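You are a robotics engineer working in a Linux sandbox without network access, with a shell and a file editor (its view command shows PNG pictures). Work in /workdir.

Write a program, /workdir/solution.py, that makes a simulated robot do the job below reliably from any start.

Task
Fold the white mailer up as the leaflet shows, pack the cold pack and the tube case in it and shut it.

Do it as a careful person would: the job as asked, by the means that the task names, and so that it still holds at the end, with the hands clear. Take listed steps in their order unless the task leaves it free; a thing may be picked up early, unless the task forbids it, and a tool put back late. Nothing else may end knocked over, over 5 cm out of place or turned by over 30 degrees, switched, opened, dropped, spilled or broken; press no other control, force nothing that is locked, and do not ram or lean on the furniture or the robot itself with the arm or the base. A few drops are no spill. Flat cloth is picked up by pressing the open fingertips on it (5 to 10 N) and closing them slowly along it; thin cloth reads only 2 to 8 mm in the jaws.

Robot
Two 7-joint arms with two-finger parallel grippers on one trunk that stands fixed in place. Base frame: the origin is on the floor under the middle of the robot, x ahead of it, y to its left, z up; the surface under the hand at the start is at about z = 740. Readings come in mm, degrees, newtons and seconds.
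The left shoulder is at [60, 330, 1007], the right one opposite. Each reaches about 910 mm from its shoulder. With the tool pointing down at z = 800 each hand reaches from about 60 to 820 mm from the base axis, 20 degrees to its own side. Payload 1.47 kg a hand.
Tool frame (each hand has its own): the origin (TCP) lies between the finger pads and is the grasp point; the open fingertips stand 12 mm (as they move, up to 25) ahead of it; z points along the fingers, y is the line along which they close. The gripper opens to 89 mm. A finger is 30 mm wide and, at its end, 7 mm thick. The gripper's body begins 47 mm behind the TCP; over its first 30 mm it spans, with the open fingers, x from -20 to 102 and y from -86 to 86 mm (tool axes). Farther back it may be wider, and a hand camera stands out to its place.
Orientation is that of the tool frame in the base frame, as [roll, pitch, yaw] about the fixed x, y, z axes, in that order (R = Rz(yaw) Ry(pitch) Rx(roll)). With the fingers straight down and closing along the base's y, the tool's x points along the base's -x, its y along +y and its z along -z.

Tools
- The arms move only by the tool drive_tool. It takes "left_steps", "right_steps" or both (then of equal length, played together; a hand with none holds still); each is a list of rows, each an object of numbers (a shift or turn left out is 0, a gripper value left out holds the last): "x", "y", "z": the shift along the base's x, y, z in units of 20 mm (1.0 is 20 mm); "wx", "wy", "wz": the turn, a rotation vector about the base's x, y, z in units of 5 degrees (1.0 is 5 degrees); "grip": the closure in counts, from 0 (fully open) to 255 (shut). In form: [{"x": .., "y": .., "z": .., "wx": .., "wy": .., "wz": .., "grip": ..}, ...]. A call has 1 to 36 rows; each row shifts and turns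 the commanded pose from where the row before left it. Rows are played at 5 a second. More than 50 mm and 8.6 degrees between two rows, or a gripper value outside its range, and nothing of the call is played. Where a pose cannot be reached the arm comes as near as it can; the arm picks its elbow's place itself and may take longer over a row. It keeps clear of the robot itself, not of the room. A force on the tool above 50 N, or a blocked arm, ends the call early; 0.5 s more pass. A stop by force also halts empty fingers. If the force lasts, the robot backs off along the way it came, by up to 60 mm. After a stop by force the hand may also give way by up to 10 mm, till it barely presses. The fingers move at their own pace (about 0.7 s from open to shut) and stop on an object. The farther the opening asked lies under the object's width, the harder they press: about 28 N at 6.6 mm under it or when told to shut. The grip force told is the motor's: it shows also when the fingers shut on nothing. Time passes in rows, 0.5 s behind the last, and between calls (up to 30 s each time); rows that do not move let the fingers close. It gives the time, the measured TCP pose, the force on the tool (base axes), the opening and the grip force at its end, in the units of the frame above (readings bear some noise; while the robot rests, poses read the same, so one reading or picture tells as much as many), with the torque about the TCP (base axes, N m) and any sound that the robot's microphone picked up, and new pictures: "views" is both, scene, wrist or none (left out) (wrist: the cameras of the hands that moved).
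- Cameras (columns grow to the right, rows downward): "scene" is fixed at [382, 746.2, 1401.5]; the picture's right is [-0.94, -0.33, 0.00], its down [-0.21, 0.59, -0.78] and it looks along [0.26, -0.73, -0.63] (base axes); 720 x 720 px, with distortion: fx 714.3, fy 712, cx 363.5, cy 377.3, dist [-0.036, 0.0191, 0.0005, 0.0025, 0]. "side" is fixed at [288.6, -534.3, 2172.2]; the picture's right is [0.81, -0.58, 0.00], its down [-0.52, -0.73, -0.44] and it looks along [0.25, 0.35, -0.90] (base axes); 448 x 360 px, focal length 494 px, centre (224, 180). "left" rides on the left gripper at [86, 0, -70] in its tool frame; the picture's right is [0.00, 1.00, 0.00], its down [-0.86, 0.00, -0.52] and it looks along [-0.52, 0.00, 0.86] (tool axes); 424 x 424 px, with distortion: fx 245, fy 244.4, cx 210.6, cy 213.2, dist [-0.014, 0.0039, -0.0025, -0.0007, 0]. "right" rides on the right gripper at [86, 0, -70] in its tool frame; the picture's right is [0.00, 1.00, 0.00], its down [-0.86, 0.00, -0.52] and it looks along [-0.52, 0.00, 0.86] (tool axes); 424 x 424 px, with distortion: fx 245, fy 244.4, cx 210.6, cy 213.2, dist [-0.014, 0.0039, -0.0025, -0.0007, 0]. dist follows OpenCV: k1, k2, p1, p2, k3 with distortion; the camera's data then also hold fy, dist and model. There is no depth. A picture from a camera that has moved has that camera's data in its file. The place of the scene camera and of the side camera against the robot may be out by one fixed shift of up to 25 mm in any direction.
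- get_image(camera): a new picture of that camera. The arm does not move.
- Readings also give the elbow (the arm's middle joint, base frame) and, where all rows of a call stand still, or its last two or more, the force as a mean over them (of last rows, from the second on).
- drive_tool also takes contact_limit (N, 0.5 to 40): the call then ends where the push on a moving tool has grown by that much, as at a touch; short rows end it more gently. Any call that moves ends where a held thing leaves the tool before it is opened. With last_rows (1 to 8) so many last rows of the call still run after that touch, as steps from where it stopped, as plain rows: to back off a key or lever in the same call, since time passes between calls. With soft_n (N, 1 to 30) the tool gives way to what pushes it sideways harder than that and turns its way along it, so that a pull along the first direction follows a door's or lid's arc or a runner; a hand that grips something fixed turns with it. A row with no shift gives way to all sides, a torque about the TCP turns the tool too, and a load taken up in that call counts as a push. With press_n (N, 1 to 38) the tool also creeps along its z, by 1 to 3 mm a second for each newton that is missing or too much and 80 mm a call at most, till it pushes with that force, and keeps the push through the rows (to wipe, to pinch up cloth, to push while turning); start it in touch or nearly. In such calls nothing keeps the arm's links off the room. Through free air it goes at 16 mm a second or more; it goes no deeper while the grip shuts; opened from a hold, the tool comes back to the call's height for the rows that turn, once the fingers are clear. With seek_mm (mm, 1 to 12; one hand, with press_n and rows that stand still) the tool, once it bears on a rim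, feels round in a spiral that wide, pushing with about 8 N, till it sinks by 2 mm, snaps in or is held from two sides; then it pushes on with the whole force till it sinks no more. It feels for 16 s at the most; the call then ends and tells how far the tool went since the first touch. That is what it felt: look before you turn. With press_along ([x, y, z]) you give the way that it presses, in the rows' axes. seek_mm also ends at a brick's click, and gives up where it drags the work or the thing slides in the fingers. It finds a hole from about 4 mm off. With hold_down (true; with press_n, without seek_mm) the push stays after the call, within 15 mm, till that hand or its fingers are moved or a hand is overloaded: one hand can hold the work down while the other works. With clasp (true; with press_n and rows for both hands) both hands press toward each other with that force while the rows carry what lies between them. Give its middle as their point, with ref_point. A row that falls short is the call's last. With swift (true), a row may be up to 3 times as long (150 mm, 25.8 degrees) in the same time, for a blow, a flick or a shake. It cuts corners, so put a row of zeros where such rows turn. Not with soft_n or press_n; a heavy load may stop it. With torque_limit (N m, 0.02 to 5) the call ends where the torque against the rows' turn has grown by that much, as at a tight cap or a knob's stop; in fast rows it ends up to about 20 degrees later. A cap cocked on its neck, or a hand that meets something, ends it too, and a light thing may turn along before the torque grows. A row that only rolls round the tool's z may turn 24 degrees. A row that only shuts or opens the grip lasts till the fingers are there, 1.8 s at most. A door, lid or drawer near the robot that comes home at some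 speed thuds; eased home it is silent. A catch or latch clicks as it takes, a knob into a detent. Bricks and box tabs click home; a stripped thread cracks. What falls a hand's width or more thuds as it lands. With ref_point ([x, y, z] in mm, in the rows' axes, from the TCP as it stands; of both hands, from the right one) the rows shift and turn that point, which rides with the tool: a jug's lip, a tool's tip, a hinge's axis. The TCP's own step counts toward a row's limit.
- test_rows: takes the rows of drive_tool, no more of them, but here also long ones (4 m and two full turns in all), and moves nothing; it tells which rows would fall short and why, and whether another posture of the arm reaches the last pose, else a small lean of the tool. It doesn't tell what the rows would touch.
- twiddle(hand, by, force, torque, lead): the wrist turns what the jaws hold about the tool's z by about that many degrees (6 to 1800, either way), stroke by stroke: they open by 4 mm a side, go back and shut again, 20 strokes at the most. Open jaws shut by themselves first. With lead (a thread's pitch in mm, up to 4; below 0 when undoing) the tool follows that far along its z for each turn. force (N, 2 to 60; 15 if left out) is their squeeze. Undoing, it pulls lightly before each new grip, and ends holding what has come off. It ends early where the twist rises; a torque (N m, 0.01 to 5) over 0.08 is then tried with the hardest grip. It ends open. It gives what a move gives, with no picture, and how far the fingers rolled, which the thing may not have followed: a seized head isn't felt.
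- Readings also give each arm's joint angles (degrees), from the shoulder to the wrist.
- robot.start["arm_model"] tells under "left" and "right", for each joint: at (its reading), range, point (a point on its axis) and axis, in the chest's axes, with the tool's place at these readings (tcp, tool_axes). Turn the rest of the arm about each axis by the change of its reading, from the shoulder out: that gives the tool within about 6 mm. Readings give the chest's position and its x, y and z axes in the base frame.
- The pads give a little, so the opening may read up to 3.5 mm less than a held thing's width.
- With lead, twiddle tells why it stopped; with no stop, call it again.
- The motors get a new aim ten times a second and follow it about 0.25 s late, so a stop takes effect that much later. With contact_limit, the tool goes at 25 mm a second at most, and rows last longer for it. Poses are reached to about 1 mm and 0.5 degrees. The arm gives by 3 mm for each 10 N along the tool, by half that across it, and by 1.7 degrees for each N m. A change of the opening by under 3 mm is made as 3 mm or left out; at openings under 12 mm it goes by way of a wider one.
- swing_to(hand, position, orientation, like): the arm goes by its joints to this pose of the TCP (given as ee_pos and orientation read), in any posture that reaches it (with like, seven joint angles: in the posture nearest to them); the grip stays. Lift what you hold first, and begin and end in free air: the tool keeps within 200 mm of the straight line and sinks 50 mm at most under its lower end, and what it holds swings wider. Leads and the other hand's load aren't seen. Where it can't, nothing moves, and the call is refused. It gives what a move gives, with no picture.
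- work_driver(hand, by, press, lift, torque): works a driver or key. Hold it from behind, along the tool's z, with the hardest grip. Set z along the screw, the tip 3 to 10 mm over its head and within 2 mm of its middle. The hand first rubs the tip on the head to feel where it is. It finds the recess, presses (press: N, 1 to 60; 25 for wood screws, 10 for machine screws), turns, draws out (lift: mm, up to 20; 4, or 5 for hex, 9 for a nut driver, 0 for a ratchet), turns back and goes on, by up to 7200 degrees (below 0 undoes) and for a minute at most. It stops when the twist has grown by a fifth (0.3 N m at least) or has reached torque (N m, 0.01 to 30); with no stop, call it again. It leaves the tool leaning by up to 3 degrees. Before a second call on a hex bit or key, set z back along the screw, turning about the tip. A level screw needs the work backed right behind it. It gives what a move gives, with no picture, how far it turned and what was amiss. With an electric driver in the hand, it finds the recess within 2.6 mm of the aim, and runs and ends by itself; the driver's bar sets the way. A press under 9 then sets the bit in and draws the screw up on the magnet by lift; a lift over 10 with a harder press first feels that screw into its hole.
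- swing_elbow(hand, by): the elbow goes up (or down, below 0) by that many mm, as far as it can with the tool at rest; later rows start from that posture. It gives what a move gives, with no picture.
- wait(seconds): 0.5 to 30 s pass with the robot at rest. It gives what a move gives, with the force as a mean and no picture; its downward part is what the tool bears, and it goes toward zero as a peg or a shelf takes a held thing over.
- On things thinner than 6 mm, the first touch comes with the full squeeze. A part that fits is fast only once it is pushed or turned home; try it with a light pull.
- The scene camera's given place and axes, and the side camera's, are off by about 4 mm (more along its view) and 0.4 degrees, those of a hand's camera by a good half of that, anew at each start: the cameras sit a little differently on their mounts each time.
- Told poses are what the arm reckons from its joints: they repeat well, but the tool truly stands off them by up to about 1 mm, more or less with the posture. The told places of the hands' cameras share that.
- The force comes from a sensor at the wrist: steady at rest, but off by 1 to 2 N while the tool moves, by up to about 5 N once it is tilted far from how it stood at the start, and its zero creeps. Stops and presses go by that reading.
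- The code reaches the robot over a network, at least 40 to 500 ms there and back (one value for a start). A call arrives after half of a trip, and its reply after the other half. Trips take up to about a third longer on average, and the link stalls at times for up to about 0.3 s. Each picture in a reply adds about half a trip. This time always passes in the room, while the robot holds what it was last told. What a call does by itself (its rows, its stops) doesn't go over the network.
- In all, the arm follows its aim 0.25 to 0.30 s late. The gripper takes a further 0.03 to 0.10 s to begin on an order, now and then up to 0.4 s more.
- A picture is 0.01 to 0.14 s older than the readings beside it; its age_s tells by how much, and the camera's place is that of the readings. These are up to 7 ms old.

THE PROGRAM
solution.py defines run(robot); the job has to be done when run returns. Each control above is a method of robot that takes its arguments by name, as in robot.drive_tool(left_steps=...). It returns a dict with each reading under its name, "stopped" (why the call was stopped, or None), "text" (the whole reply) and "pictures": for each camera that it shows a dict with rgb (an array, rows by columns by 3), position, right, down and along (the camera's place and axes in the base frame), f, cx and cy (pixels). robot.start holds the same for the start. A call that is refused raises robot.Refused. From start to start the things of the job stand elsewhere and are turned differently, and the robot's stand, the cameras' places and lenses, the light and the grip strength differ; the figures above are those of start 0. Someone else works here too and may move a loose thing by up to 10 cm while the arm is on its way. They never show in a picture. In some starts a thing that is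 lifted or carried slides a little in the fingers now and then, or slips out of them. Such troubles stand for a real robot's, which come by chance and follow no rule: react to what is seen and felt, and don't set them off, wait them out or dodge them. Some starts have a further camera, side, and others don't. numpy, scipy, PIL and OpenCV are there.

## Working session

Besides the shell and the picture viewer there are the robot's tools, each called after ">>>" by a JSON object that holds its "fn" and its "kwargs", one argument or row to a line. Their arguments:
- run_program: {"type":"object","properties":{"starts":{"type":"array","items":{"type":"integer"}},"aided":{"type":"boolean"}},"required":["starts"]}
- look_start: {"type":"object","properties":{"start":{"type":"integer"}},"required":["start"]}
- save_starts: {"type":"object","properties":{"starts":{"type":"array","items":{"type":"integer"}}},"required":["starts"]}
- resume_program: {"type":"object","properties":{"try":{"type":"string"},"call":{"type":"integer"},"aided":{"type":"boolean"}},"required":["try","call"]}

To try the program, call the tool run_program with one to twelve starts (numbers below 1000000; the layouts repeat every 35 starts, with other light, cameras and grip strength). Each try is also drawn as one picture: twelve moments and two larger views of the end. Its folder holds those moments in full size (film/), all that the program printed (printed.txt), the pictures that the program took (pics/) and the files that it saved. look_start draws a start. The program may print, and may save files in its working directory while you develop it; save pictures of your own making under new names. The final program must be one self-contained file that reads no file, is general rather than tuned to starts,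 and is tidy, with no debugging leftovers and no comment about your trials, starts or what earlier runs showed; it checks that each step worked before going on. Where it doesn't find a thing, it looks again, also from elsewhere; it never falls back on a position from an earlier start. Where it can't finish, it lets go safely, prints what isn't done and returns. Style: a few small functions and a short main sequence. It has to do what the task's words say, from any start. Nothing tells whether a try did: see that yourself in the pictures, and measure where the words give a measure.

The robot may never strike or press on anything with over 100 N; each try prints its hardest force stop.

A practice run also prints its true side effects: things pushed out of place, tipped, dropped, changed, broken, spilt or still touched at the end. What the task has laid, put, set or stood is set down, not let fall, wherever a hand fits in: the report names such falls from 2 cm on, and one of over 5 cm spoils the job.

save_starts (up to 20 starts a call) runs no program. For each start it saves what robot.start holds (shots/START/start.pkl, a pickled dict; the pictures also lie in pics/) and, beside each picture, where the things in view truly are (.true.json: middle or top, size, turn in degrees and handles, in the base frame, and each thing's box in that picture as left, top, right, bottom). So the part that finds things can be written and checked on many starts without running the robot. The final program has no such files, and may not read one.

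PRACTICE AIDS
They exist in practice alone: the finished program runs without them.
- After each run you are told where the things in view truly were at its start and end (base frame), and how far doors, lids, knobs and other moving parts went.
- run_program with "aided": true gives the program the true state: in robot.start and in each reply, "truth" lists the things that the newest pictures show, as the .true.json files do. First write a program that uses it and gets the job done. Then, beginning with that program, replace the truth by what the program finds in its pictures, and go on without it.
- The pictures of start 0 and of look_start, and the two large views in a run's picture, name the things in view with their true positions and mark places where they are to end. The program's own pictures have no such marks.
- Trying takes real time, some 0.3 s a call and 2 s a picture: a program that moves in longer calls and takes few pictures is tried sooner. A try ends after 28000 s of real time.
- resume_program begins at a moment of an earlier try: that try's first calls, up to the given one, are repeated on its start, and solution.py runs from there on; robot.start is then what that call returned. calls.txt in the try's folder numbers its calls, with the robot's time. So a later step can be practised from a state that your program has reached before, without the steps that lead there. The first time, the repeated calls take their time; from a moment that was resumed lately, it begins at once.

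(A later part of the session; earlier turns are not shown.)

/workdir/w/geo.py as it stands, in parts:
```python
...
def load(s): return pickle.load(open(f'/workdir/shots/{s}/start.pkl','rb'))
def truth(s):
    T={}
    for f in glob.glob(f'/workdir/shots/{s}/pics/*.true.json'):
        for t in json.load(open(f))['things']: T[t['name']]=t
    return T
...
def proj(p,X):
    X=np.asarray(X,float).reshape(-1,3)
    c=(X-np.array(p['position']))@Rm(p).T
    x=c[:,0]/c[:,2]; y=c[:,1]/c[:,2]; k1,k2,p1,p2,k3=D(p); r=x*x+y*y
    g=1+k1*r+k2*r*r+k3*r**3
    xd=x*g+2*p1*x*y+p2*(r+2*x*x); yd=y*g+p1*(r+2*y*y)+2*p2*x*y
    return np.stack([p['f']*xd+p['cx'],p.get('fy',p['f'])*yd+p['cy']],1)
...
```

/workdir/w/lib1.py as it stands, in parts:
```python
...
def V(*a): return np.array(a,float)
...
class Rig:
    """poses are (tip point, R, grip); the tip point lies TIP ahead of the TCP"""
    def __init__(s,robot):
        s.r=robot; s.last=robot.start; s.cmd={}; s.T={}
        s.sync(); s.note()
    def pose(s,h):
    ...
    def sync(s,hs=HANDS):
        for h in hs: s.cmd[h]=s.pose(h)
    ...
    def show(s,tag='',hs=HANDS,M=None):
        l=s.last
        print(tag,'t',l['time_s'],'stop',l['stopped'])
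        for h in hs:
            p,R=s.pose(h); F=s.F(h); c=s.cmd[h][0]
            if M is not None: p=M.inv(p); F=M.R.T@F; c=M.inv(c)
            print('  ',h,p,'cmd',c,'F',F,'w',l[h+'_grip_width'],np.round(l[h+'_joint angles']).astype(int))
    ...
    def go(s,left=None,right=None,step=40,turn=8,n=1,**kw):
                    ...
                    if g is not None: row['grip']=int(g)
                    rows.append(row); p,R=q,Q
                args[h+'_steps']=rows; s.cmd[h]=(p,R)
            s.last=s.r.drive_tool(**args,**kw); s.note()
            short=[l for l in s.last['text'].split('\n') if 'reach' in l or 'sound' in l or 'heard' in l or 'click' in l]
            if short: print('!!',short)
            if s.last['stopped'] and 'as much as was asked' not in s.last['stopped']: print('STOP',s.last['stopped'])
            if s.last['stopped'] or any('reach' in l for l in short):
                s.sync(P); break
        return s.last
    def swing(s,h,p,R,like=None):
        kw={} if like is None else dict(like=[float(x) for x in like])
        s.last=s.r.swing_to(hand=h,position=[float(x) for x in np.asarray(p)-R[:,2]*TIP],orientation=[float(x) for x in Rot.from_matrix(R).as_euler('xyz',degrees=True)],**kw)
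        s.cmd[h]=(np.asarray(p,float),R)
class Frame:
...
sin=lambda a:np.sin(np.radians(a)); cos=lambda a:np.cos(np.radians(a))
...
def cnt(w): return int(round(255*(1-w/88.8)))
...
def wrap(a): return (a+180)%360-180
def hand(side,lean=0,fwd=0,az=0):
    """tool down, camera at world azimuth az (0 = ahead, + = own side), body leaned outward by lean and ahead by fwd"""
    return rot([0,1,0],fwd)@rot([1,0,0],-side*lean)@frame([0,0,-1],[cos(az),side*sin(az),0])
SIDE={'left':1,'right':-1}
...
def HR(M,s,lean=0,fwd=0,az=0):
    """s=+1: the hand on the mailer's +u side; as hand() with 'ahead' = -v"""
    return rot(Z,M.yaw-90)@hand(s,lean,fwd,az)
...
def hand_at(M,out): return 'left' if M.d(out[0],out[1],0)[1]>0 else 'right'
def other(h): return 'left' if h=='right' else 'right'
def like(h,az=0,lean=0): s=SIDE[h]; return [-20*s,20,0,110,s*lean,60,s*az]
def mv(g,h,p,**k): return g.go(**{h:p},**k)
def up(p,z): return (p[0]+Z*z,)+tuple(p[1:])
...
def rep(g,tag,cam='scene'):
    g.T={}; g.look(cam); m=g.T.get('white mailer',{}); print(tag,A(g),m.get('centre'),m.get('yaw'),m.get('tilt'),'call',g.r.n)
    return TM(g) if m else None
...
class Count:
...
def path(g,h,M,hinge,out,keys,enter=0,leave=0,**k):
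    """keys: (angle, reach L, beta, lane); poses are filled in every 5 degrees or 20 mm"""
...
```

```bash
cd /workdir; diff <(head -n $(wc -l < w/lib1.py) solution.py) w/lib1.py | head; tail -n +$(( $(wc -l < w/lib1.py) + 1 )) solution.py; ls runs/029_start3 runs/029_start3/film; tail -30 runs/029_start3/printed.txt
```

```text
def run(robot):
    g=Rig(Count(robot,27)); M=Frame((439,-80),4); s=1; edge=390
    lid=hand_at(M,(0,1)); fr=other(lid)
    lane=lambda v:(edge-32-M(0,v,0)[0])/M.R[0,0]
    g.swing(fr,M(0,-60,130),hand(SIDE[fr],45),like=like(fr,0,45)); g.swing(lid,M(lane(278),320,110),hand(SIDE[lid],40),like=like(lid,0,40))
    press(g,fr,M(-15*s,-30,3),hand(SIDE[fr],47),18); M=rep(g,'held'); u=lane(278)
    path(g,lid,M,(0,54),(0,1),[(-4,223,50,u),(10,223,50,u),(45,223,50,-20*s)],enter=40); rep(g,45); g.show(M=M)
    path(g,lid,M,(0,54),(0,1),[(45,223,50,-20*s),(100,223,50,-20*s)]); rep(g,100)
    path(g,lid,M,(0,54),(0,1),[(100,223,50,-20*s),(105,70,50,-20*s)]); rep(g,105)
    path(g,lid,M,(0,54),(0,1),[(105,70,50,-20*s),(138,70,50,-20*s)]); rep(g,138); g.show(M=M)
    path(g,lid,M,(0,54),(0,1),[(138,70,50,-20*s),(95,70,50,-20*s),(95,223,50,-20*s),(60,223,50,-20*s)],leave=30); M=rep(g,'rest')
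    release(g,fr,90,60); mv(g,lid,up(g.cmd[lid],120))
    R=hand(SIDE[lid],10); mv(g,lid,(M(15*s,5,300),R))
    press(g,lid,M(15*s,5,3),R,20,100); M=rep(g,'held'); u=lane(-116)
    path(g,fr,M,(0,-54),(0,-1),[(-5,63,50,u),(35,63,50,u),(80,63,50,-40*s),(138,65,50,-40*s)],enter=40); rep(g,138); g.show(M=M)
    path(g,fr,M,(0,-54),(0,-1),[(138,65,50,-40*s),(65,63,50,-40*s)],leave=30); M=rep(g,'rest')
    release(g,lid,120); rep(g,'free')
runs/029_start3:
calls.txt
film
film.png
pics
printed.txt
solution.py

runs/029_start3/film:
00_45s.png
01_61s.png
02_72s.png
03_86s.png
04_94s.png
05_101s.png
06_109s.png
07_119s.png
08_126s.png
09_142s.png
10_147s.png
11_151s.png
held  [439.0, -80.0, 741.0] 4.0 0 call 33
45 BW=30 FW=4 LID=12 TF=4 [440.0, -80.0, 745.0] 4.0 4 call 36
 t 100.9 stop None
   left [-20.2 204.8 128.1] cmd [-20.  204.7 128.3] F [ 0.7  1.  -1.2] w 0.0 [-25 -15  37 150  66  53 -32]
   right [-13.5 -29.3   7.8] cmd [-15.  -30.    8.1] F [-2.7 -1.1 18.2] w 0.0 [ 122  -44 -113  146   35   14  -33]
100 BW=93 FW=2 LID=9 TF=3 [440.0, -79.0, 742.0] 4.0 0 call 38
105 BW=102 FW=2 TF=1 [440.0, -79.0, 741.0] 4.0 0 call 40
138 BW=136 FW=2 LBE=-2 RBE=-2 TF=1 [440.0, -79.0, 741.0] 4.0 0 call 42
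 t 111.6 stop None
   left [-20.6  25.3  32.3] cmd [-20.   23.2  31.6] F [-0.5  3.9  3.8] w 0.0 [-11  31  56 133  71   5 -31]
   right [-13.4 -29.3   7.1] cmd [-15.  -30.    8.1] F [-2.1 -1.3 16.7] w 0.0 [ 123  -44 -113  146   34   14  -33]
rest BW=68 FW=1 [440.0, -79.0, 741.0] 4.0 0 call 44
held BW=68 FW=1 [442.0, -82.0, 741.0] 4.0 0 call 51
138 BW=67 FW=135 LFE=-2 RFE=-2 [442.0, -82.0, 741.0] 4.0 0 call 54
 t 141.9 stop None
   left [15.5  5.5  2.9] cmd [13.2  8.1  4.2] F [-1.8  3.9 19.8] w 0.0 [  1  42  45 112 -36  34  66]
   right [-38.6 -28.3  29.4] cmd [-40.  -26.9  28.2] F [-1.7 -5.   2.7] w 0.0 [ 118  -33 -105  150   28   18  -21]
rest BW=67 FW=72 LFE=-1 RFE=-1 [443.0, -82.0, 741.0] 4.0 0 call 56
free BW=67 FW=72 LFE=-1 RFE=-1 [442.0, -82.0, 741.0] 4.0 0 call 58
```

View /workdir/runs/029_start3/film.png

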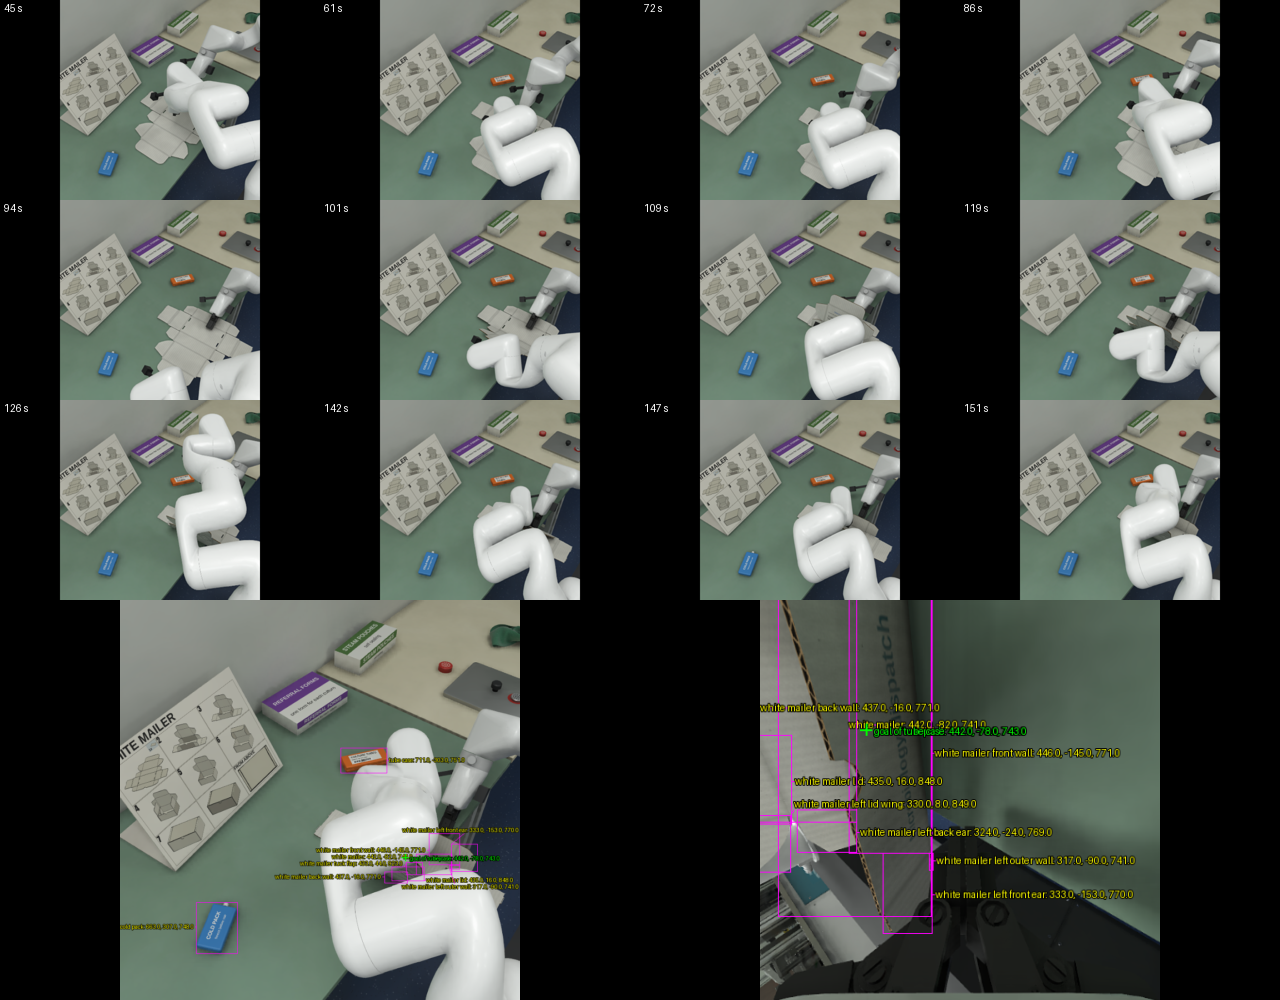

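View /workdir/start0/pics/000_scene.png

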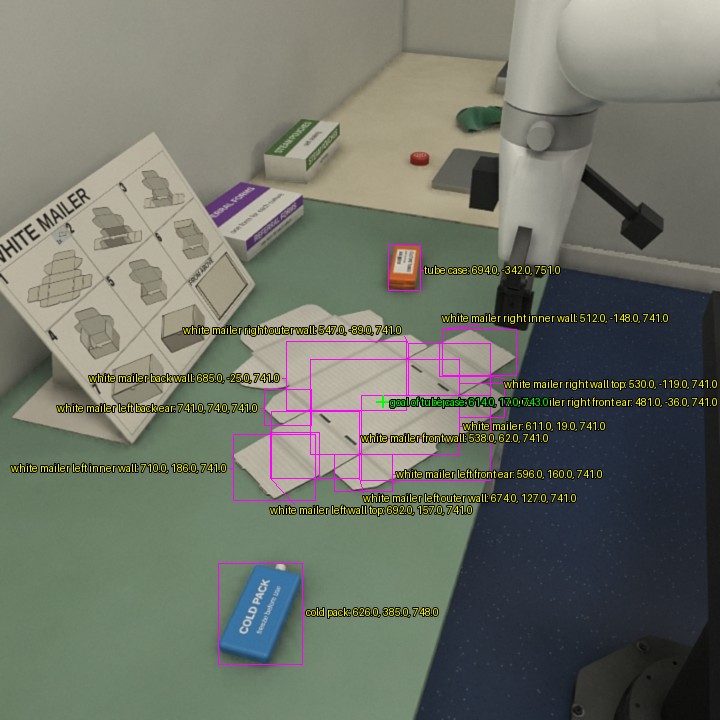

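```bash
cd /workdir
cat >> w/lib1.py <<'E'

def side_of(h): return SIDE[h]     # in B: left hand works on +u
def wall_pose(M,s,z=30,w=0,lift=0):
    return (M(40*s,-54,z+lift),HR(M,s,20,0,90),255 if w==0 else cnt(w))
def grip_wall(g,h,M,s,lean=16):
    R=HR(M,s,20,0,90); P=lambda z,v,w:(M(40*s+(z-30)*.36*s,v,z),R,cnt(w))
    mv(g,h,[P(130,-64,50),P(30,-62,50)],step=25); mv(g,h,P(30,-58,0),n=5); mv(g,h,P(30,-58,0),n=2)
    print('grip',g.last[h+'_grip_width'],M.R.T@g.F(h))
    return Frame(M(0,-4,0),M.yaw)
def carry(g,h,M,N,s):
    n=int(max(abs(wrap(N.yaw-M.yaw))/5,np.linalg.norm(N.c-M.c)/20))+1
    F=lambda f:Frame(M.c+(N.c-M.c)*f,M.yaw+wrap(N.yaw-M.yaw)*f)
    mv(g,h,[wall_pose(F(i/n),s,lift=6) for i in range(n+1)]+[wall_pose(N,s)])
def hold_here(g,h,force=10): mv(g,h,g.cmd[h],n=5,press_n=force,hold_down=True,press_along=[0,0,-1])
def ear_path(M,s,e,keys,lean=55):
    return [(M(s*u,e*v,z),HR(M,s,lean),255) for u,v,z in keys]
E
cat w/lib1.py > solution.py; cat >> solution.py <<'E'

def run(robot):
    g=Rig(Count(robot,58)); M=Frame((442,-82),4); s=1; edge=390
    lid=hand_at(M,(0,1)); fr=other(lid)
    mv(g,fr,up(g.cmd[fr],150)); g.swing(fr,V(480,-380,900),hand(SIDE[fr],55),like=like(fr,0,55))
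    mv(g,lid,(M(76*s,-64,150),HR(M,s,20,0,90),cnt(50)))
    M=grip_wall(g,lid,M,s); rep(g,'gripped'); g.show(M=M)
    N=Frame((500,0),90); carry(g,lid,M,N,s); M=N; hold_here(g,lid); rep(g,'B'); g.show(M=M)
    h=fr; s=-s
    P=ear_path(M,s,1,[(135,110,100),(124,100,18),(122,75,18),(116,55,20),(95,36,24),(74,14,24),(56,28,24),(54,38,24),(52,46,24),(60,10,30),(130,0,110)])
    mv(g,h,P[:2])
    for i,p in enumerate(P[2:]):
        mv(g,h,p,step=10); rep(g,'be%d'%i); print('    F',M.R.T@g.F(h))
    P=ear_path(M,s,-1,[(135,85,100),(124,82,18),(122,65,18),(116,46,18),(95,30,18),(74,8,18),(56,22,18),(54,27,18),(60,5,30),(130,0,110)])
    mv(g,h,P[:2])
    for i,p in enumerate(P[2:]):
        mv(g,h,p,step=10); rep(g,'fe%d'%i); print('    F',M.R.T@g.F(h))
    g.show(M=M)
E
```

```text
(no output)
```

>>> {"fn": "resume_program", "kwargs": {
  "try": "029_start3",
  "call": 58,
  "aided": true
}}

```text
start 3: the program ran to its end; ended at 217 s after 46 calls; force stops 1, the hardest at 50 N; side effects: mailer is still touched; picture: runs/030_start3/film.png
truly, at the start (base frame, mm): white mailer middle [531.0, 42.0, 741.0], turned -79.0 degrees; cold pack middle [663.0, 307.0, 748.0], turned -65.0 degrees; white mailer inside top [535.0, 43.0, 743.0], turned -79.0 degrees; tube case middle [711.0, -303.0, 751.0], turned -125.0 degrees
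truly, at the end (base frame, mm): white mailer middle [487.0, 25.0, 741.0], turned 29.0 degrees; cold pack middle [663.0, 307.0, 748.0], turned -65.0 degrees; white mailer inside top [485.0, 28.0, 743.0], turned 29.0 degrees; tube case middle [711.0, -303.0, 751.0], turned -125.0 degrees; white mailer right outer wall middle [597.0, 85.0, 742.0], turned to 0.0 degrees (shut 90.0, open 0.0); white mailer right front ear middle [620.0, 19.0, 768.0], turned to -1.2 degrees (shut 90.0, open 0.0); white mailer front wall middle [520.0, -36.0, 769.0], turned to 61.6 degrees (shut 90.0, open 0.0); white mailer right wall top middle [627.0, 101.0, 742.0], turned to 0.6 degrees (shut 90.0, open 0.0); white mailer right back ear middle [553.0, 142.0, 766.0], turned to -1.3 degrees (shut 90.0, open 0.0); white mailer back wall middle [453.0, 88.0, 768.0], turned to 55.9 degrees (shut 90.0, open 0.0); white mailer right inner wall middle [658.0, 118.0, 742.0], turned to -0.0 degrees (shut 90.0, open 0.0); white mailer left front ear middle [420.0, -90.0, 768.0], turned to -0.1 degrees (shut 90.0, open 0.0); white mailer right lid wing middle [522.0, 180.0, 837.0], turned to -0.7 degrees (shut 90.0, open 0.0); white mailer lid middle [430.0, 129.0, 837.0], turned to -0.5 degrees (shut 90.0, open 0.0); white mailer left outer wall middle [377.0, -35.0, 741.0], turned to -0.0 degrees (shut 90.0, open 0.0); white mailer left back ear middle [353.0, 33.0, 766.0], turned to -1.1 degrees (shut 90.0, open 0.0)
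truly, parts that move: white mailer front wall turns from 90 (shut) to 0 (open) degrees: 0 at the start, 0 to 135.4 on the way, 61.6 at the end; white mailer back wall turns from 90 (shut) to 0 (open) degrees: -0 at the start, -0 to 135.9 on the way, 55.9 at the end; white mailer lid turns from 90 (shut) to 0 (open) degrees: 0 at the start, -0.5 to 12.2 on the way, -0.5 at the end; white mailer right back ear turns from 90 (shut) to 0 (open) degrees: 0.1 at the start, -5.9 to 0.1 on the way, -1.3 at the end; white mailer right lid wing turns from 90 (shut) to 0 (open) degrees: 0.1 at the start, -0.8 to 0.1 on the way, -0.7 at the end; white mailer right front ear turns from 90 (shut) to 0 (open) degrees: 1.2 at the start, -1.8 to 1.2 on the way, -1.2 at the end; white mailer left front ear turns from 90 (shut) to 0 (open) degrees: 0.1 at the start, -1.8 to 0.1 on the way, -0.1 at the end; white mailer left back ear turns from 90 (shut) to 0 (open) degrees: 0.1 at the start, -2.5 to 0.1 on the way, -1.1 at the end
.1]
gripped BW=66 FW=65 LFE=-1 RFE=-1 [442.0, -84.0, 741.0] 3.0 0 call 65
 t 163.2 stop None
   left [ 39.6 -53.5  29.7] cmd [ 40. -54.  30.] F [0.  0.3 0.1] w 0.0 [ 19  67  48  56 -28  82  60]
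   right [  17.2 -295.8  159.8] cmd [  17.1 -295.9  160. ] F [-0.2  0.2 -0.1] w 0.0 [-64  19  34 116  36  81 -45]
B BW=56 FW=65 RBE=-4 RFE=-1 [460.0, -51.0, 765.0] 26.0 26 call 68
 t 170.8 stop None
   left [ 40.4 -54.5   9.6] cmd [ 40. -54.  30.] F [-0.1 -0.7  2.1] w 0.0 [-15  40  42 114 -14  28 120]
   right [-379.8   19.9  159.8] cmd [-380.   20.  160.] F [-0.   0.1 -0.2] w 0.0 [-64  19  34 116  36  81 -45]
STOP stopped in row 10 (right hand): the force on the tool passed its limit at 50 N (the readings are from after the stop); the commanded pose is now the measured one
be0 BW=52 FW=24 LFE=-1 RBE=-1 RFE=-1 [471.0, -32.0, 741.0] 25.0 0 call 71
    F [-0.3  1.7  2.8]
be1 BW=53 FW=27 LFE=-2 RBE=-1 RFE=-1 [479.0, -30.0, 741.0] 30.0 0 call 73
    F [-0.8  0.6  0.8]
be2 BW=54 FW=30 RBE=-1 RFE=-1 [488.0, -12.0, 741.0] 34.0 0 call 75
    F [-1.6  0.7  1.4]
be3 BW=55 FW=30 RBE=-1 RFE=-1 [493.0, 6.0, 741.0] 37.0 0 call 77
    F [-1.   0.3  1.2]
be4 BW=56 FW=30 RBE=-1 RFE=-1 [491.0, 22.0, 741.0] 31.0 0 call 79
    F [-1.  -0.   0.8]
be5 BW=56 FW=30 RBE=-1 RFE=-1 [488.0, 25.0, 741.0] 29.0 0 call 81
    F [ 0.  -0.4  0.8]
be6 BW=55 FW=29 RBE=-1 RFE=-1 [487.0, 26.0, 741.0] 28.0 0 call 83
    F [-0.1 -0.8  1.2]
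be7 BW=56 FW=37 RBE=-1 RFE=-1 [492.0, 20.0, 741.0] 33.0 0 call 85
    F [0.2 0.4 0.3]
be8 BW=56 FW=47 RBE=-1 RFE=-1 [492.0, 19.0, 741.0] 33.0 0 call 87
    F [-0.   0.2 -0.2]
fe0 BW=56 FW=47 RBE=-1 RFE=-1 [492.0, 19.0, 741.0] 33.0 0 call 90
    F [ 0.  -0.2 -0.2]
fe1 BW=56 FW=47 RBE=-1 RFE=-1 [492.0, 19.0, 741.0] 33.0 0 call 92
    F [-0.   0.3 -0.3]
fe2 BW=56 FW=47 RBE=-1 RFE=-1 [492.0, 19.0, 741.0] 33.0 0 call 94
    F [-0.   0.2 -0.2]
fe3 BW=56 FW=51 RBE=-1 [492.0, 19.0, 741.0] 33.0 0 call 96
    F [-0.2 -0.  -0.3]
fe4 BW=56 FW=58 RBE=-1 [492.0, 20.0, 741.0] 33.0 0 call 98
    F [-0.   0.2 -0.2]
fe5 BW=56 FW=58 RBE=-1 [492.0, 20.0, 741.0] 33.0 0 call 100
    F [ 0.1  0.3 -0.4]
fe6 BW=56 FW=62 RBE=-1 [487.0, 25.0, 741.0] 29.0 0 call 102
    F [-0.1  0.1 -0.6]
fe7 BW=56 FW=62 RBE=-1 [487.0, 25.0, 741.0] 29.0 0 call 104
    F [ 0.1  0.  -0.1]
 t 215.8 stop None
   left [ 38.5 -56.4   8.1] cmd [ 40. -54.  30.] F [0.4 0.3 1.6] w 0.0 [-14  40  42 113 -14  28 120]
   right [-131.2    0.1  111.4] cmd [-130.    0.  110.] F [ 0.1  0.  -0.1] w 0.0 [-44  20  49 131  57  51 -41]
```

```bash
cd /workdir; head -12 runs/030_start3/printed.txt; sed -n 59,70p runs/030_start3/calls.txt | cut -c1-250; ls runs/030_start3/pics | head -40
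```

```text
!! ['left hand out of reach, approached as far as the arm can: row 3 (row 3: the arm is stretched; short by 11.0 mm and 2.0 degrees)']
!! ['left hand out of reach, approached as far as the arm can: row 1 (row 1: the arm is stretched; short by 19.0 mm and 2.0 degrees)']
grip 0.0 [0.  0.3 0.1]
gripped BW=66 FW=65 LFE=-1 RFE=-1 [442.0, -84.0, 741.0] 3.0 0 call 65
 t 163.2 stop None
   left [ 39.6 -53.5  29.7] cmd [ 40. -54.  30.] F [0.  0.3 0.1] w 0.0 [ 19  67  48  56 -28  82  60]
   right [  17.2 -295.8  159.8] cmd [  17.1 -295.9  160. ] F [-0.2  0.2 -0.1] w 0.0 [-64  19  34 116  36  81 -45]
B BW=56 FW=65 RBE=-4 RFE=-1 [460.0, -51.0, 765.0] 26.0 26 call 68
 t 170.8 stop None
   left [ 40.4 -54.5   9.6] cmd [ 40. -54.  30.] F [-0.1 -0.7  2.1] w 0.0 [-15  40  42 114 -14  28 120]
   right [-379.8   19.9  159.8] cmd [-380.   20.  160.] F [-0.   0.1 -0.2] w 0.0 [-64  19  34 116  36  81 -45]
STOP stopped in row 10 (right hand): the force on the tool passed its limit at 50 N (the readings are from after the stop); the commanded pose is now the measured one
59 152.5 s drive_tool
60 156.9 s swing_to
61 158.7 s drive_tool
62 159.9 s drive_tool
63 161.8 s drive_tool
64 163.2 s drive_tool
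65 163.6 s get_image
66 168.8 s drive_tool
67 170.8 s drive_tool
68 171.2 s get_image
69 174.4 s drive_tool
70 176.3 s drive_tool
083_scene.json
083_scene.png
091_scene.json
091_scene.png
094_scene.json
094_scene.png
097_scene.json
097_scene.png
099_scene.json
099_scene.png
101_scene.json
101_scene.png
103_scene.json
103_scene.png
105_scene.json
105_scene.png
107_scene.json
107_scene.png
109_scene.json
109_scene.png
111_scene.json
111_scene.png
113_scene.json
113_scene.png
116_scene.json
116_scene.png
118_scene.json
118_scene.png
120_scene.json
120_scene.png
122_scene.json
122_scene.png
124_scene.json
124_scene.png
126_scene.json
126_scene.png
128_scene.json
128_scene.png
130_scene.json
130_scene.png
```

View /workdir/runs/030_start3/film.png

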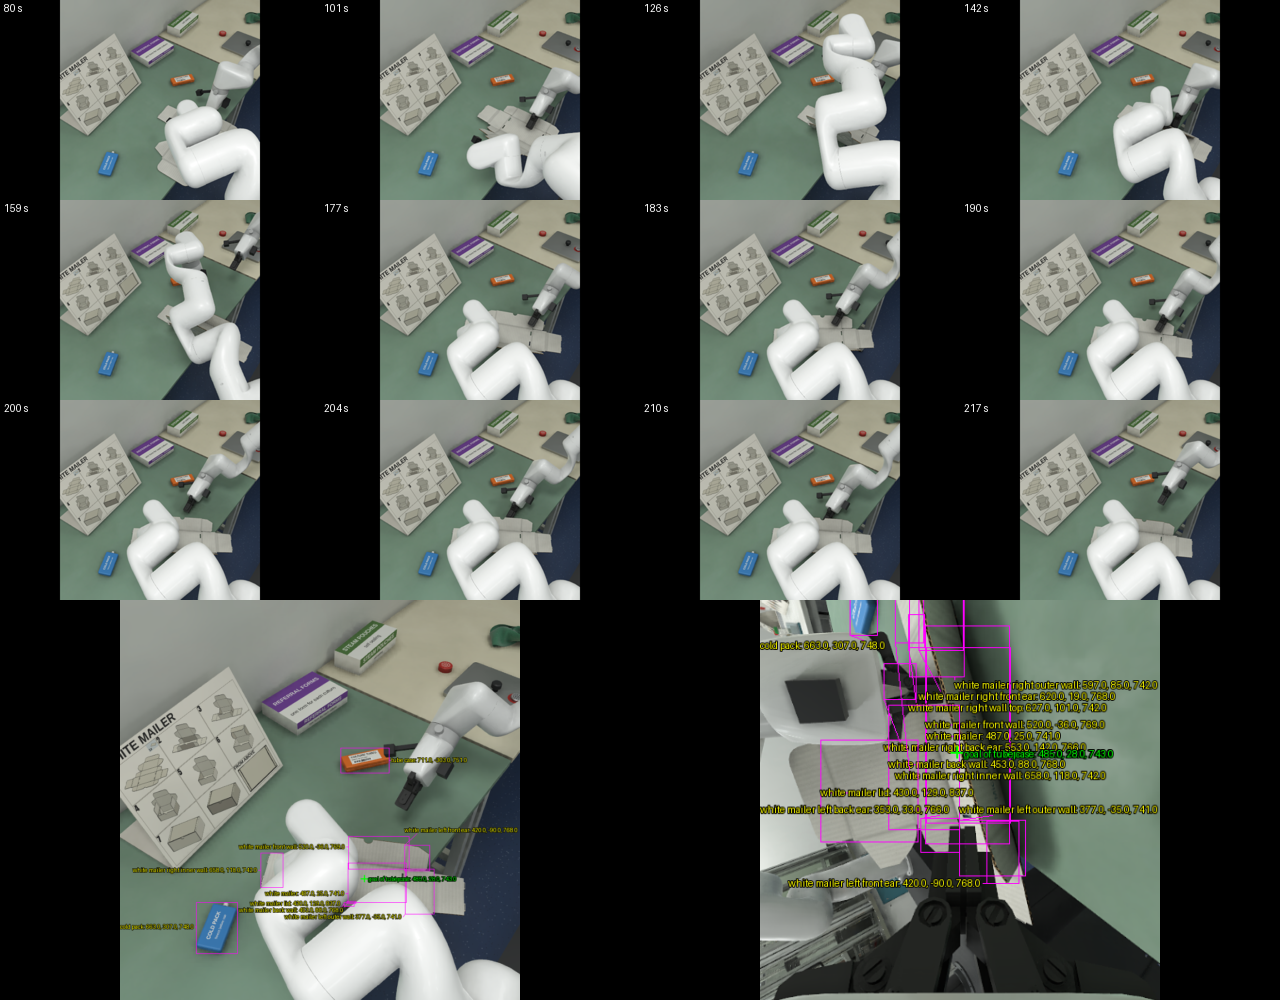

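```bash
cd /workdir; python - <<'E'
s=open('w/lib1.py').read()
s=s.replace("""                s.sync(P); break
        return s.last""","""                s.sync(P)
                if s.strict and not (s.last['stopped'] and 'as much as was asked' in s.last['stopped']): s.show('ABORT'); raise SystemExit
                break
        return s.last""").replace("s.cmd={}; s.T={}\n        s.sync()","s.cmd={}; s.T={}; s.strict=True\n        s.sync()")
i=s.index('def side_of'); s=s[:i]+'''def wall_pose(M,s,lean=0,z=30,lift=0):
    return (M(35*s,-54,z+lift),HR(M,s,lean,0,90),255)
def grip_wall(g,h,M,s,lean=0):
    R=HR(M,s,lean,0,90); P=lambda z,v,w:(M(35*s+(z-30)*np.tan(np.radians(lean))*s,v,z),R,cnt(w))
    mv(g,h,[P(100,-66,50),P(30,-62,50)],step=25); mv(g,h,P(30,-58,0),n=5); mv(g,h,P(30,-58,0),n=2)
    print('grip',g.last[h+'_grip_width'],M.R.T@g.F(h))
    return Frame(M(0,-4,0),M.yaw)
def carry(g,h,M,N,s,lean=0):
    n=int(max(abs(wrap(N.yaw-M.yaw))/5,np.linalg.norm(N.c-M.c)/20))+1
    F=lambda f:Frame(M.c+(N.c-M.c)*f,M.yaw+wrap(N.yaw-M.yaw)*f)
    mv(g,h,[wall_pose(F(i/n),s,lean,lift=6) for i in range(n+1)]+[wall_pose(N,s,lean)])
def hold_here(g,h,force=10): mv(g,h,g.cmd[h],n=5,press_n=force,hold_down=True,press_along=[0,0,-1])
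def ear_path(M,s,e,keys,lean=55):
    return [(M(s*u,e*v,z),HR(M,s,lean),255) for u,v,z in keys]
'''
open('w/lib1.py','w').write(s)
E
cat w/lib1.py > solution.py; cat >> solution.py <<'E'

def run(robot):
    g=Rig(Count(robot,58)); M=Frame((442,-82),4); s=1; edge=390
    lid=hand_at(M,(0,1)); fr=other(lid)
    mv(g,fr,up(g.cmd[fr],150)); g.swing(fr,V(480,-380,900),hand(SIDE[fr],55),like=like(fr,0,55))
    M=grip_wall(g,lid,M,s); rep(g,'gripped'); g.show(M=M)
    N=Frame((500,0),90); carry(g,lid,M,N,s); M=N; hold_here(g,lid); rep(g,'B'); g.show(M=M)
    h=fr; s=-s
    P=ear_path(M,s,1,[(135,110,100),(124,100,18),(122,75,18),(116,55,20),(95,36,24),(74,14,24),(56,28,24),(54,38,24),(52,46,24),(60,10,30),(130,0,110)])
    mv(g,h,P[:2])
    for i,p in enumerate(P[2:]):
        mv(g,h,p,step=10); rep(g,'be%d %s'%(i,M.R.T@g.F(h)))
    P=ear_path(M,s,-1,[(135,85,100),(124,82,18),(122,65,18),(116,46,18),(95,30,18),(74,8,18),(56,22,18),(54,27,18),(60,5,30),(130,0,110)])
    mv(g,h,P[:2])
    for i,p in enumerate(P[2:]):
        mv(g,h,p,step=10); rep(g,'fe%d %s'%(i,M.R.T@g.F(h)))
    g.show(M=M)
E
```

```text
(no output)
```

>>> {"fn": "resume_program", "kwargs": {
  "try": "029_start3",
  "call": 58,
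  "aided": true
}}

```text
start 3: the program ran to its end; ended at 215 s after 45 calls; force stops 0; side effects: mailer front is still touched; picture: runs/031_start3/film.png
truly, at the start (base frame, mm): white mailer middle [531.0, 42.0, 741.0], turned -79.0 degrees; cold pack middle [663.0, 307.0, 748.0], turned -65.0 degrees; white mailer inside top [535.0, 43.0, 743.0], turned -79.0 degrees; tube case middle [711.0, -303.0, 751.0], turned -125.0 degrees
truly, at the end (base frame, mm): white mailer middle [502.0, 0.0, 741.0], turned 90.0 degrees; cold pack middle [663.0, 307.0, 748.0], turned -65.0 degrees; white mailer inside top [498.0, 0.0, 743.0], turned 90.0 degrees; tube case middle [711.0, -303.0, 751.0], turned -125.0 degrees; white mailer front wall middle [556.0, 0.0, 773.0], turned to 90.1 degrees (shut 90.0, open 0.0); white mailer right front ear middle [557.0, 114.0, 772.0], turned to -1.2 degrees (shut 90.0, open 0.0); white mailer left front ear middle [532.0, -91.0, 772.0], turned to 88.9 degrees (shut 90.0, open 0.0); white mailer right outer wall middle [502.0, 125.0, 742.0], turned to 0.1 degrees (shut 90.0, open 0.0); white mailer left back ear middle [446.0, -87.0, 780.0], turned to 97.1 degrees (shut 90.0, open 0.0); white mailer left wall top middle [502.0, -160.0, 742.0], turned to -0.0 degrees (shut 90.0, open 0.0); white mailer left outer wall middle [502.0, -125.0, 742.0], turned to 0.0 degrees (shut 90.0, open 0.0); white mailer left inner wall middle [502.0, -194.0, 742.0], turned to -0.0 degrees (shut 90.0, open 0.0); white mailer back wall middle [428.0, 0.0, 766.0], turned to 49.3 degrees (shut 90.0, open 0.0); white mailer left lid wing middle [373.0, -105.0, 829.0], turned to 0.2 degrees (shut 90.0, open 0.0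); white mailer right wall top middle [502.0, 160.0, 742.0], turned to 0.6 degrees (shut 90.0, open 0.0); white mailer right back ear middle [428.0, 114.0, 764.0], turned to -1.1 degrees (shut 90.0, open 0.0)
truly, parts that move: white mailer front wall turns from 90 (shut) to 0 (open) degrees: 72.4 at the start, 72.4 to 90.3 on the way, 90.1 at the end; white mailer lid turns from 90 (shut) to 0 (open) degrees: 1.1 at the start, 0.5 to 1.1 on the way, 0.5 at the end; white mailer left front ear turns from 90 (shut) to 0 (open) degrees: -1.3 at the start, -1.3 to 161.6 on the way, 88.9 at the end; white mailer back wall turns from 90 (shut) to 0 (open) degrees: 67.4 at the start, 46.7 to 78.2 on the way, 49.3 at the end; white mailer tuck flap turns from 90 (shut) to 0 (open) degrees: 1 at the start, 1 to 1 on the way, 1 at the end; white mailer right lid wing turns from 90 (shut) to 0 (open) degrees: 0.1 at the start, 0.1 to 0.1 on the way, 0.1 at the end; white mailer left lid wing turns from 90 (shut) to 0 (open) degrees: 0.2 at the start, 0.2 to 0.2 on the way, 0.2 at the end; white mailer right back ear turns from 90 (shut) to 0 (open) degrees: -1.2 at the start, -1.2 to -1.1 on the way, -1.1 at the end
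grip 2.7 [-0.3 -0.3  2.6]
gripped BW=64 FW=90 LFE=-1 RFE=-1 [442.0, -86.0, 741.0] 4.0 0 call 64
 t 162.3 stop None
   left [ 34.7 -53.4  31.2] cmd [ 35. -54.  30.] F [-0.3 -0.3  2.6] w 2.7 [ 18  51  42  84 -36  60  72]
   right [  17.6 -295.8  160.6] cmd [  17.1 -295.9  160. ] F [0.  0.2 0. ] w 0.0 [-64  20  35 116  36  81 -44]
B BW=63 FW=90 LFE=-1 RFE=-1 [500.0, 0.0, 741.0] 90.0 0 call 67
 t 169.7 stop None
   left [ 35.5 -54.4  31.1] cmd [ 35. -54.  30.] F [1.5 1.9 8.2] w 2.7 [  8  36  26 101 -20  48 133]
   right [-379.9   19.6  160.6] cmd [-380.   20.  160.] F [-0.   0.3 -0.2] w 0.0 [-64  20  35 116  36  81 -44]
be0 [-0.6  1.  -0.2] BW=67 FW=90 LBE=10 LFE=-1 RFE=-1 [502.0, 1.0, 742.0] 90.0 0 call 70
be1 [-0.5  2.2 -0.2] BW=78 FW=90 LBE=36 LFE=-1 RFE=-1 [503.0, 0.0, 741.0] 90.0 0 call 72
be2 [-1.8  0.9 -0.3] BW=78 FW=90 LBE=89 LFE=-1 RFE=-1 [503.0, 0.0, 742.0] 90.0 0 call 74
be3 [-0.6 -0.3  0.4] BW=71 FW=90 LBE=123 LFE=-1 RFE=-1 [503.0, 1.0, 741.0] 90.0 0 call 76
be4 [-0.5 -0.5  0. ] BW=60 FW=90 LBE=154 LFE=-1 RFE=-1 [503.0, 1.0, 741.0] 90.0 0 call 78
be5 [-0.3 -0.8  0.2] BW=55 FW=90 LBE=167 LFE=-1 RFE=-1 [503.0, 1.0, 741.0] 90.0 0 call 80
be6 [-0.1 -1.3  0.2] BW=47 FW=90 LBE=172 LFE=-1 RFE=-1 [503.0, 1.0, 741.0] 90.0 0 call 82
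be7 [-0.2  0.1 -0.2] BW=50 FW=90 LBE=127 LFE=-1 RFE=-1 [503.0, 1.0, 741.0] 90.0 0 call 84
be8 [-0.1  0.2 -0.2] BW=49 FW=90 LBE=97 LFE=-1 RFE=-1 [502.0, 0.0, 741.0] 90.0 0 call 86
fe0 [-0.6 -1.4  0.4] BW=49 FW=90 LBE=97 LFE=14 RFE=-1 [502.0, 0.0, 741.0] 90.0 0 call 89
fe1 [-0.5 -1.7 -0.2] BW=49 FW=90 LBE=97 LFE=48 RFE=-1 [502.0, 0.0, 741.0] 90.0 0 call 91
fe2 [-0.8  0.2 -0.4] BW=49 FW=90 LBE=97 LFE=88 RFE=-1 [502.0, 0.0, 741.0] 90.0 0 call 93
fe3 [-1.   0.1 -0.3] BW=49 FW=90 LBE=97 LFE=120 [502.0, 0.0, 741.0] 90.0 0 call 95
fe4 [-0.6  0.8  0.2] BW=49 FW=90 LBE=97 LFE=154 [502.0, 0.0, 741.0] 90.0 0 call 97
fe5 [-0.4  1.  -0.5] BW=49 FW=90 LBE=97 LFE=162 [502.0, 0.0, 741.0] 90.0 0 call 99
fe6 [ 0.1  0.6 -0.4] BW=49 FW=90 LBE=97 LFE=134 [502.0, 0.0, 741.0] 90.0 0 call 101
fe7 [ 0.3  0.5 -0.2] BW=49 FW=90 LBE=97 LFE=89 [502.0, 0.0, 741.0] 90.0 0 call 103
 t 214.5 stop None
   left [ 34.9 -56.   30.8] cmd [ 35. -54.  30.] F [0.5 0.  9.2] w 2.7 [  9  36  25 101 -20  47 133]
   right [-131.     0.8  110.7] cmd [-130.    0.  110.] F [ 0.3  0.5 -0.2] w 0.0 [-45  20  49 131  57  50 -41]
```

```bash
cd /workdir; cat w/geo.py; cat w/grip.py; python - <<'E'
import sys; sys.path.insert(0,'w')
import json,glob,numpy as np
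for i in range(35):
    fs=glob.glob(f'shots/{i}/pics/*left*.true.json')
    t=json.load(open(fs[0]))
    if i==0: print(str(t)[:1500])
E
```

```text
import numpy as np, cv2, pickle, json, glob
def load(s): return pickle.load(open(f'/workdir/shots/{s}/start.pkl','rb'))
def truth(s):
    T={}
    for f in glob.glob(f'/workdir/shots/{s}/pics/*.true.json'):
        for t in json.load(open(f))['things']: T[t['name']]=t
    return T
def K(p): return np.array([[p['f'],0,p['cx']],[0,p.get('fy',p['f']),p['cy']],[0,0,1.]])
def D(p): return np.array(p.get('dist',np.zeros(5)),float)
def Rm(p): return np.array([p['right'],p['down'],p['along']],float)
def proj(p,X):
    X=np.asarray(X,float).reshape(-1,3)
    c=(X-np.array(p['position']))@Rm(p).T
    x=c[:,0]/c[:,2]; y=c[:,1]/c[:,2]; k1,k2,p1,p2,k3=D(p); r=x*x+y*y
    g=1+k1*r+k2*r*r+k3*r**3
    xd=x*g+2*p1*x*y+p2*(r+2*x*x); yd=y*g+p1*(r+2*y*y)+2*p2*x*y
    return np.stack([p['f']*xd+p['cx'],p.get('fy',p['f'])*yd+p['cy']],1)
def ray(p,uv):
    n=cv2.undistortPoints(np.asarray(uv,float).reshape(-1,1,2),K(p),D(p)).reshape(-1,2)
    return np.c_[n,np.ones(len(n))]@Rm(p)
def onplane(p,uv,z):
    r=ray(p,uv); o=np.array(p['position']); return o+r*((z-o[2])/r[:,2])[:,None]
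def ortho(p,z,x0,x1,y0,y1,res):
    xs=np.arange(x1,x0,-res); ys=np.arange(y1,y0,-res)
    X,Y=np.meshgrid(xs,ys,indexing='ij')
    uv=proj(p,np.stack([X,Y,np.full_like(X,z)],-1)).reshape(X.shape+(2,)).astype(np.float32)
    return cv2.remap(p['rgb'],uv[...,0],uv[...,1],cv2.INTER_CUBIC)
def loadpic(path):
    from PIL import Image
    p=json.load(open(path[:-4]+'.json')); p['rgb']=np.array(Image.open(path).convert('RGB')); return p
from geo import *
from PIL import Image
def rect(path,o,a,b,ar=(-110,110),br=(-190,40),res=0.4,gam=0.5):
    p=loadpic(path); us=np.arange(*ar,res); vs=np.arange(*br,res)
    Vv,U=np.meshgrid(vs,us,indexing='ij'); X=np.array(o)+U[...,None]*np.array(a)+Vv[...,None]*np.array(b)
    uv=proj(p,X).reshape(U.shape+(2,)).astype(np.float32)
    im=(255*(cv2.remap(p['rgb'],uv[...,0],uv[...,1],cv2.INTER_CUBIC)/255.)**gam).astype(np.uint8)
    for x in range(-100,101,20):
        k=int((x-ar[0])/res); cv2.line(im,(k,0),(k,2000),(255,255,0),1); cv2.putText(im,str(x),(k,10),0,0.35,(255,0,0))
    for y in range(-180,41,20):
        k=int((y-br[0])/res); cv2.line(im,(0,k),(2000,k),(255,255,0),1); cv2.putText(im,str(y),(0,k),0,0.35,(255,0,0))
    return im
A=rect('../runs/005_start3/pics/002_right.png',[500.6,199.2,903.7],[-1,0,0],[0,0,-1])
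B=rect('../runs/003_start0/pics/033_right.png',[559.5,100.5,949.3],[-1,0,0],[0,0,-1])
C=rect('../runs/003_start0/pics/037_right.png',[559.7,99.5,949],[-1,0,0],[0,0,-1])
Image.fromarray(np.hstack([A,B,C])).save('a.png')
{'time_s': 0.0, 'things': [{'name': 'white mailer', 'centre': [611.0, 19.0, 741.0], 'size': [186.0, 108.0, 3.0], 'yaw': -121.0, 'tilt': 0, 'foot_top_z': [740.0, 743.0], 'box': [82, 181, 197, 265]}, {'name': 'cold pack', 'centre': [626.0, 385.0, 748.0], 'size': [111.0, 55.0, 17.0], 'yaw': -86.0, 'tilt': 0, 'foot_top_z': [740.0, 757.0], 'box': [301, 221, 365, 251]}, {'name': 'white mailer inside', 'top': [614.0, 17.0, 743.0], 'size': [142.0, 81.0], 'yaw': -121.0}, {'name': 'tube case', 'centre': [694.0, -342.0, 751.0], 'size': [125.0, 48.0, 22.0], 'yaw': 102.0, 'tilt': 0, 'foot_top_z': [740.0, 762.0], 'box': [-6, 250, 3, 269]}, {'name': 'white mailer front wall', 'centre': [538.0, 62.0, 741.0], 'moves': 'turns', 'axis': [0.51, 0.86, 0.0], 'pivot': [564.0, 46.0, 741.0], 'now': 0.0, 'shut_open': [90.0, 0.0], 'box': [101, 150, 212, 227]}, {'name': 'white mailer left front ear', 'centre': [596.0, 160.0, 741.0], 'handles': [[609.0, 173.0, 741.0]], 'moves': 'turns', 'axis': [0.86, -0.51, 0.0], 'pivot': [582.0, 140.0, 741.0], 'now': -0.0, 'shut_open': [90.0, 0.0], 'box': [196, 202, 230, 236]}, {'name': 'white mailer right front ear', 'centre': [481.0, -36.0, 741.0], 'handles': [[475.0, -54.0, 741.0]], 'moves': 'turns', 'axis': [-0.86, 0.51, 0.0], 'pivot': [491.0, -15.0, 741.0], 'now': -0.0, 'shut_open': [90.0, 0.0], 'box': [73, 144, 113, 180]}, {'name': 'white mailer left outer wall', 'centre': [674.0, 127.0, 741.0], 'moves': 'turns', 'axis': [0.86, -0.51, 0.0], 'pivot': [658.0, 99.0,
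```

```bash
cd /workdir/w; cat > o2.py <<'E'
from geo import *
from PIL import Image
def mortho(p,c,yaw,z=743,res=0.5,U=(-240,240),Vr=(-130,290)):
    a=np.radians(yaw); us=np.arange(*U,res); vs=np.arange(Vr[1],Vr[0],-res)
    Vv,Uu=np.meshgrid(vs,us,indexing='ij')
    X=np.stack([c[0]+Uu*np.cos(a)-Vv*np.sin(a),c[1]+Uu*np.sin(a)+Vv*np.cos(a),np.full_like(Uu,z)],-1)
    uv=proj(p,X).reshape(Uu.shape+(2,)).astype(np.float32)
    return cv2.remap(p['rgb'],uv[...,0],uv[...,1],cv2.INTER_CUBIC)
if __name__=='__main__':
    s=load(0); T=truth(0)['white mailer']
    im=mortho(s['pictures']['scene'],T['centre'],T['yaw'])
    Image.fromarray(im).save('a.png')
    T=truth(0)
    for n,t in T.items():
        if 'handles' in t:
            m=T['white mailer']; a=np.radians(m['yaw']); R=np.array([[np.cos(a),np.sin(a)],[-np.sin(a),np.cos(a)]])
            print(n,[np.round(R@(np.array(h[:2])-m['centre'][:2])) for h in t['handles']])
E
python o2.py
```

```text
white mailer left front ear [array([-131.,  -81.])]
white mailer right front ear [array([133., -79.])]
white mailer left inner wall [array([-217.,   -2.])]
white mailer right inner wall [array([217.,   1.])]
white mailer left back ear [array([-133.,   79.])]
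```

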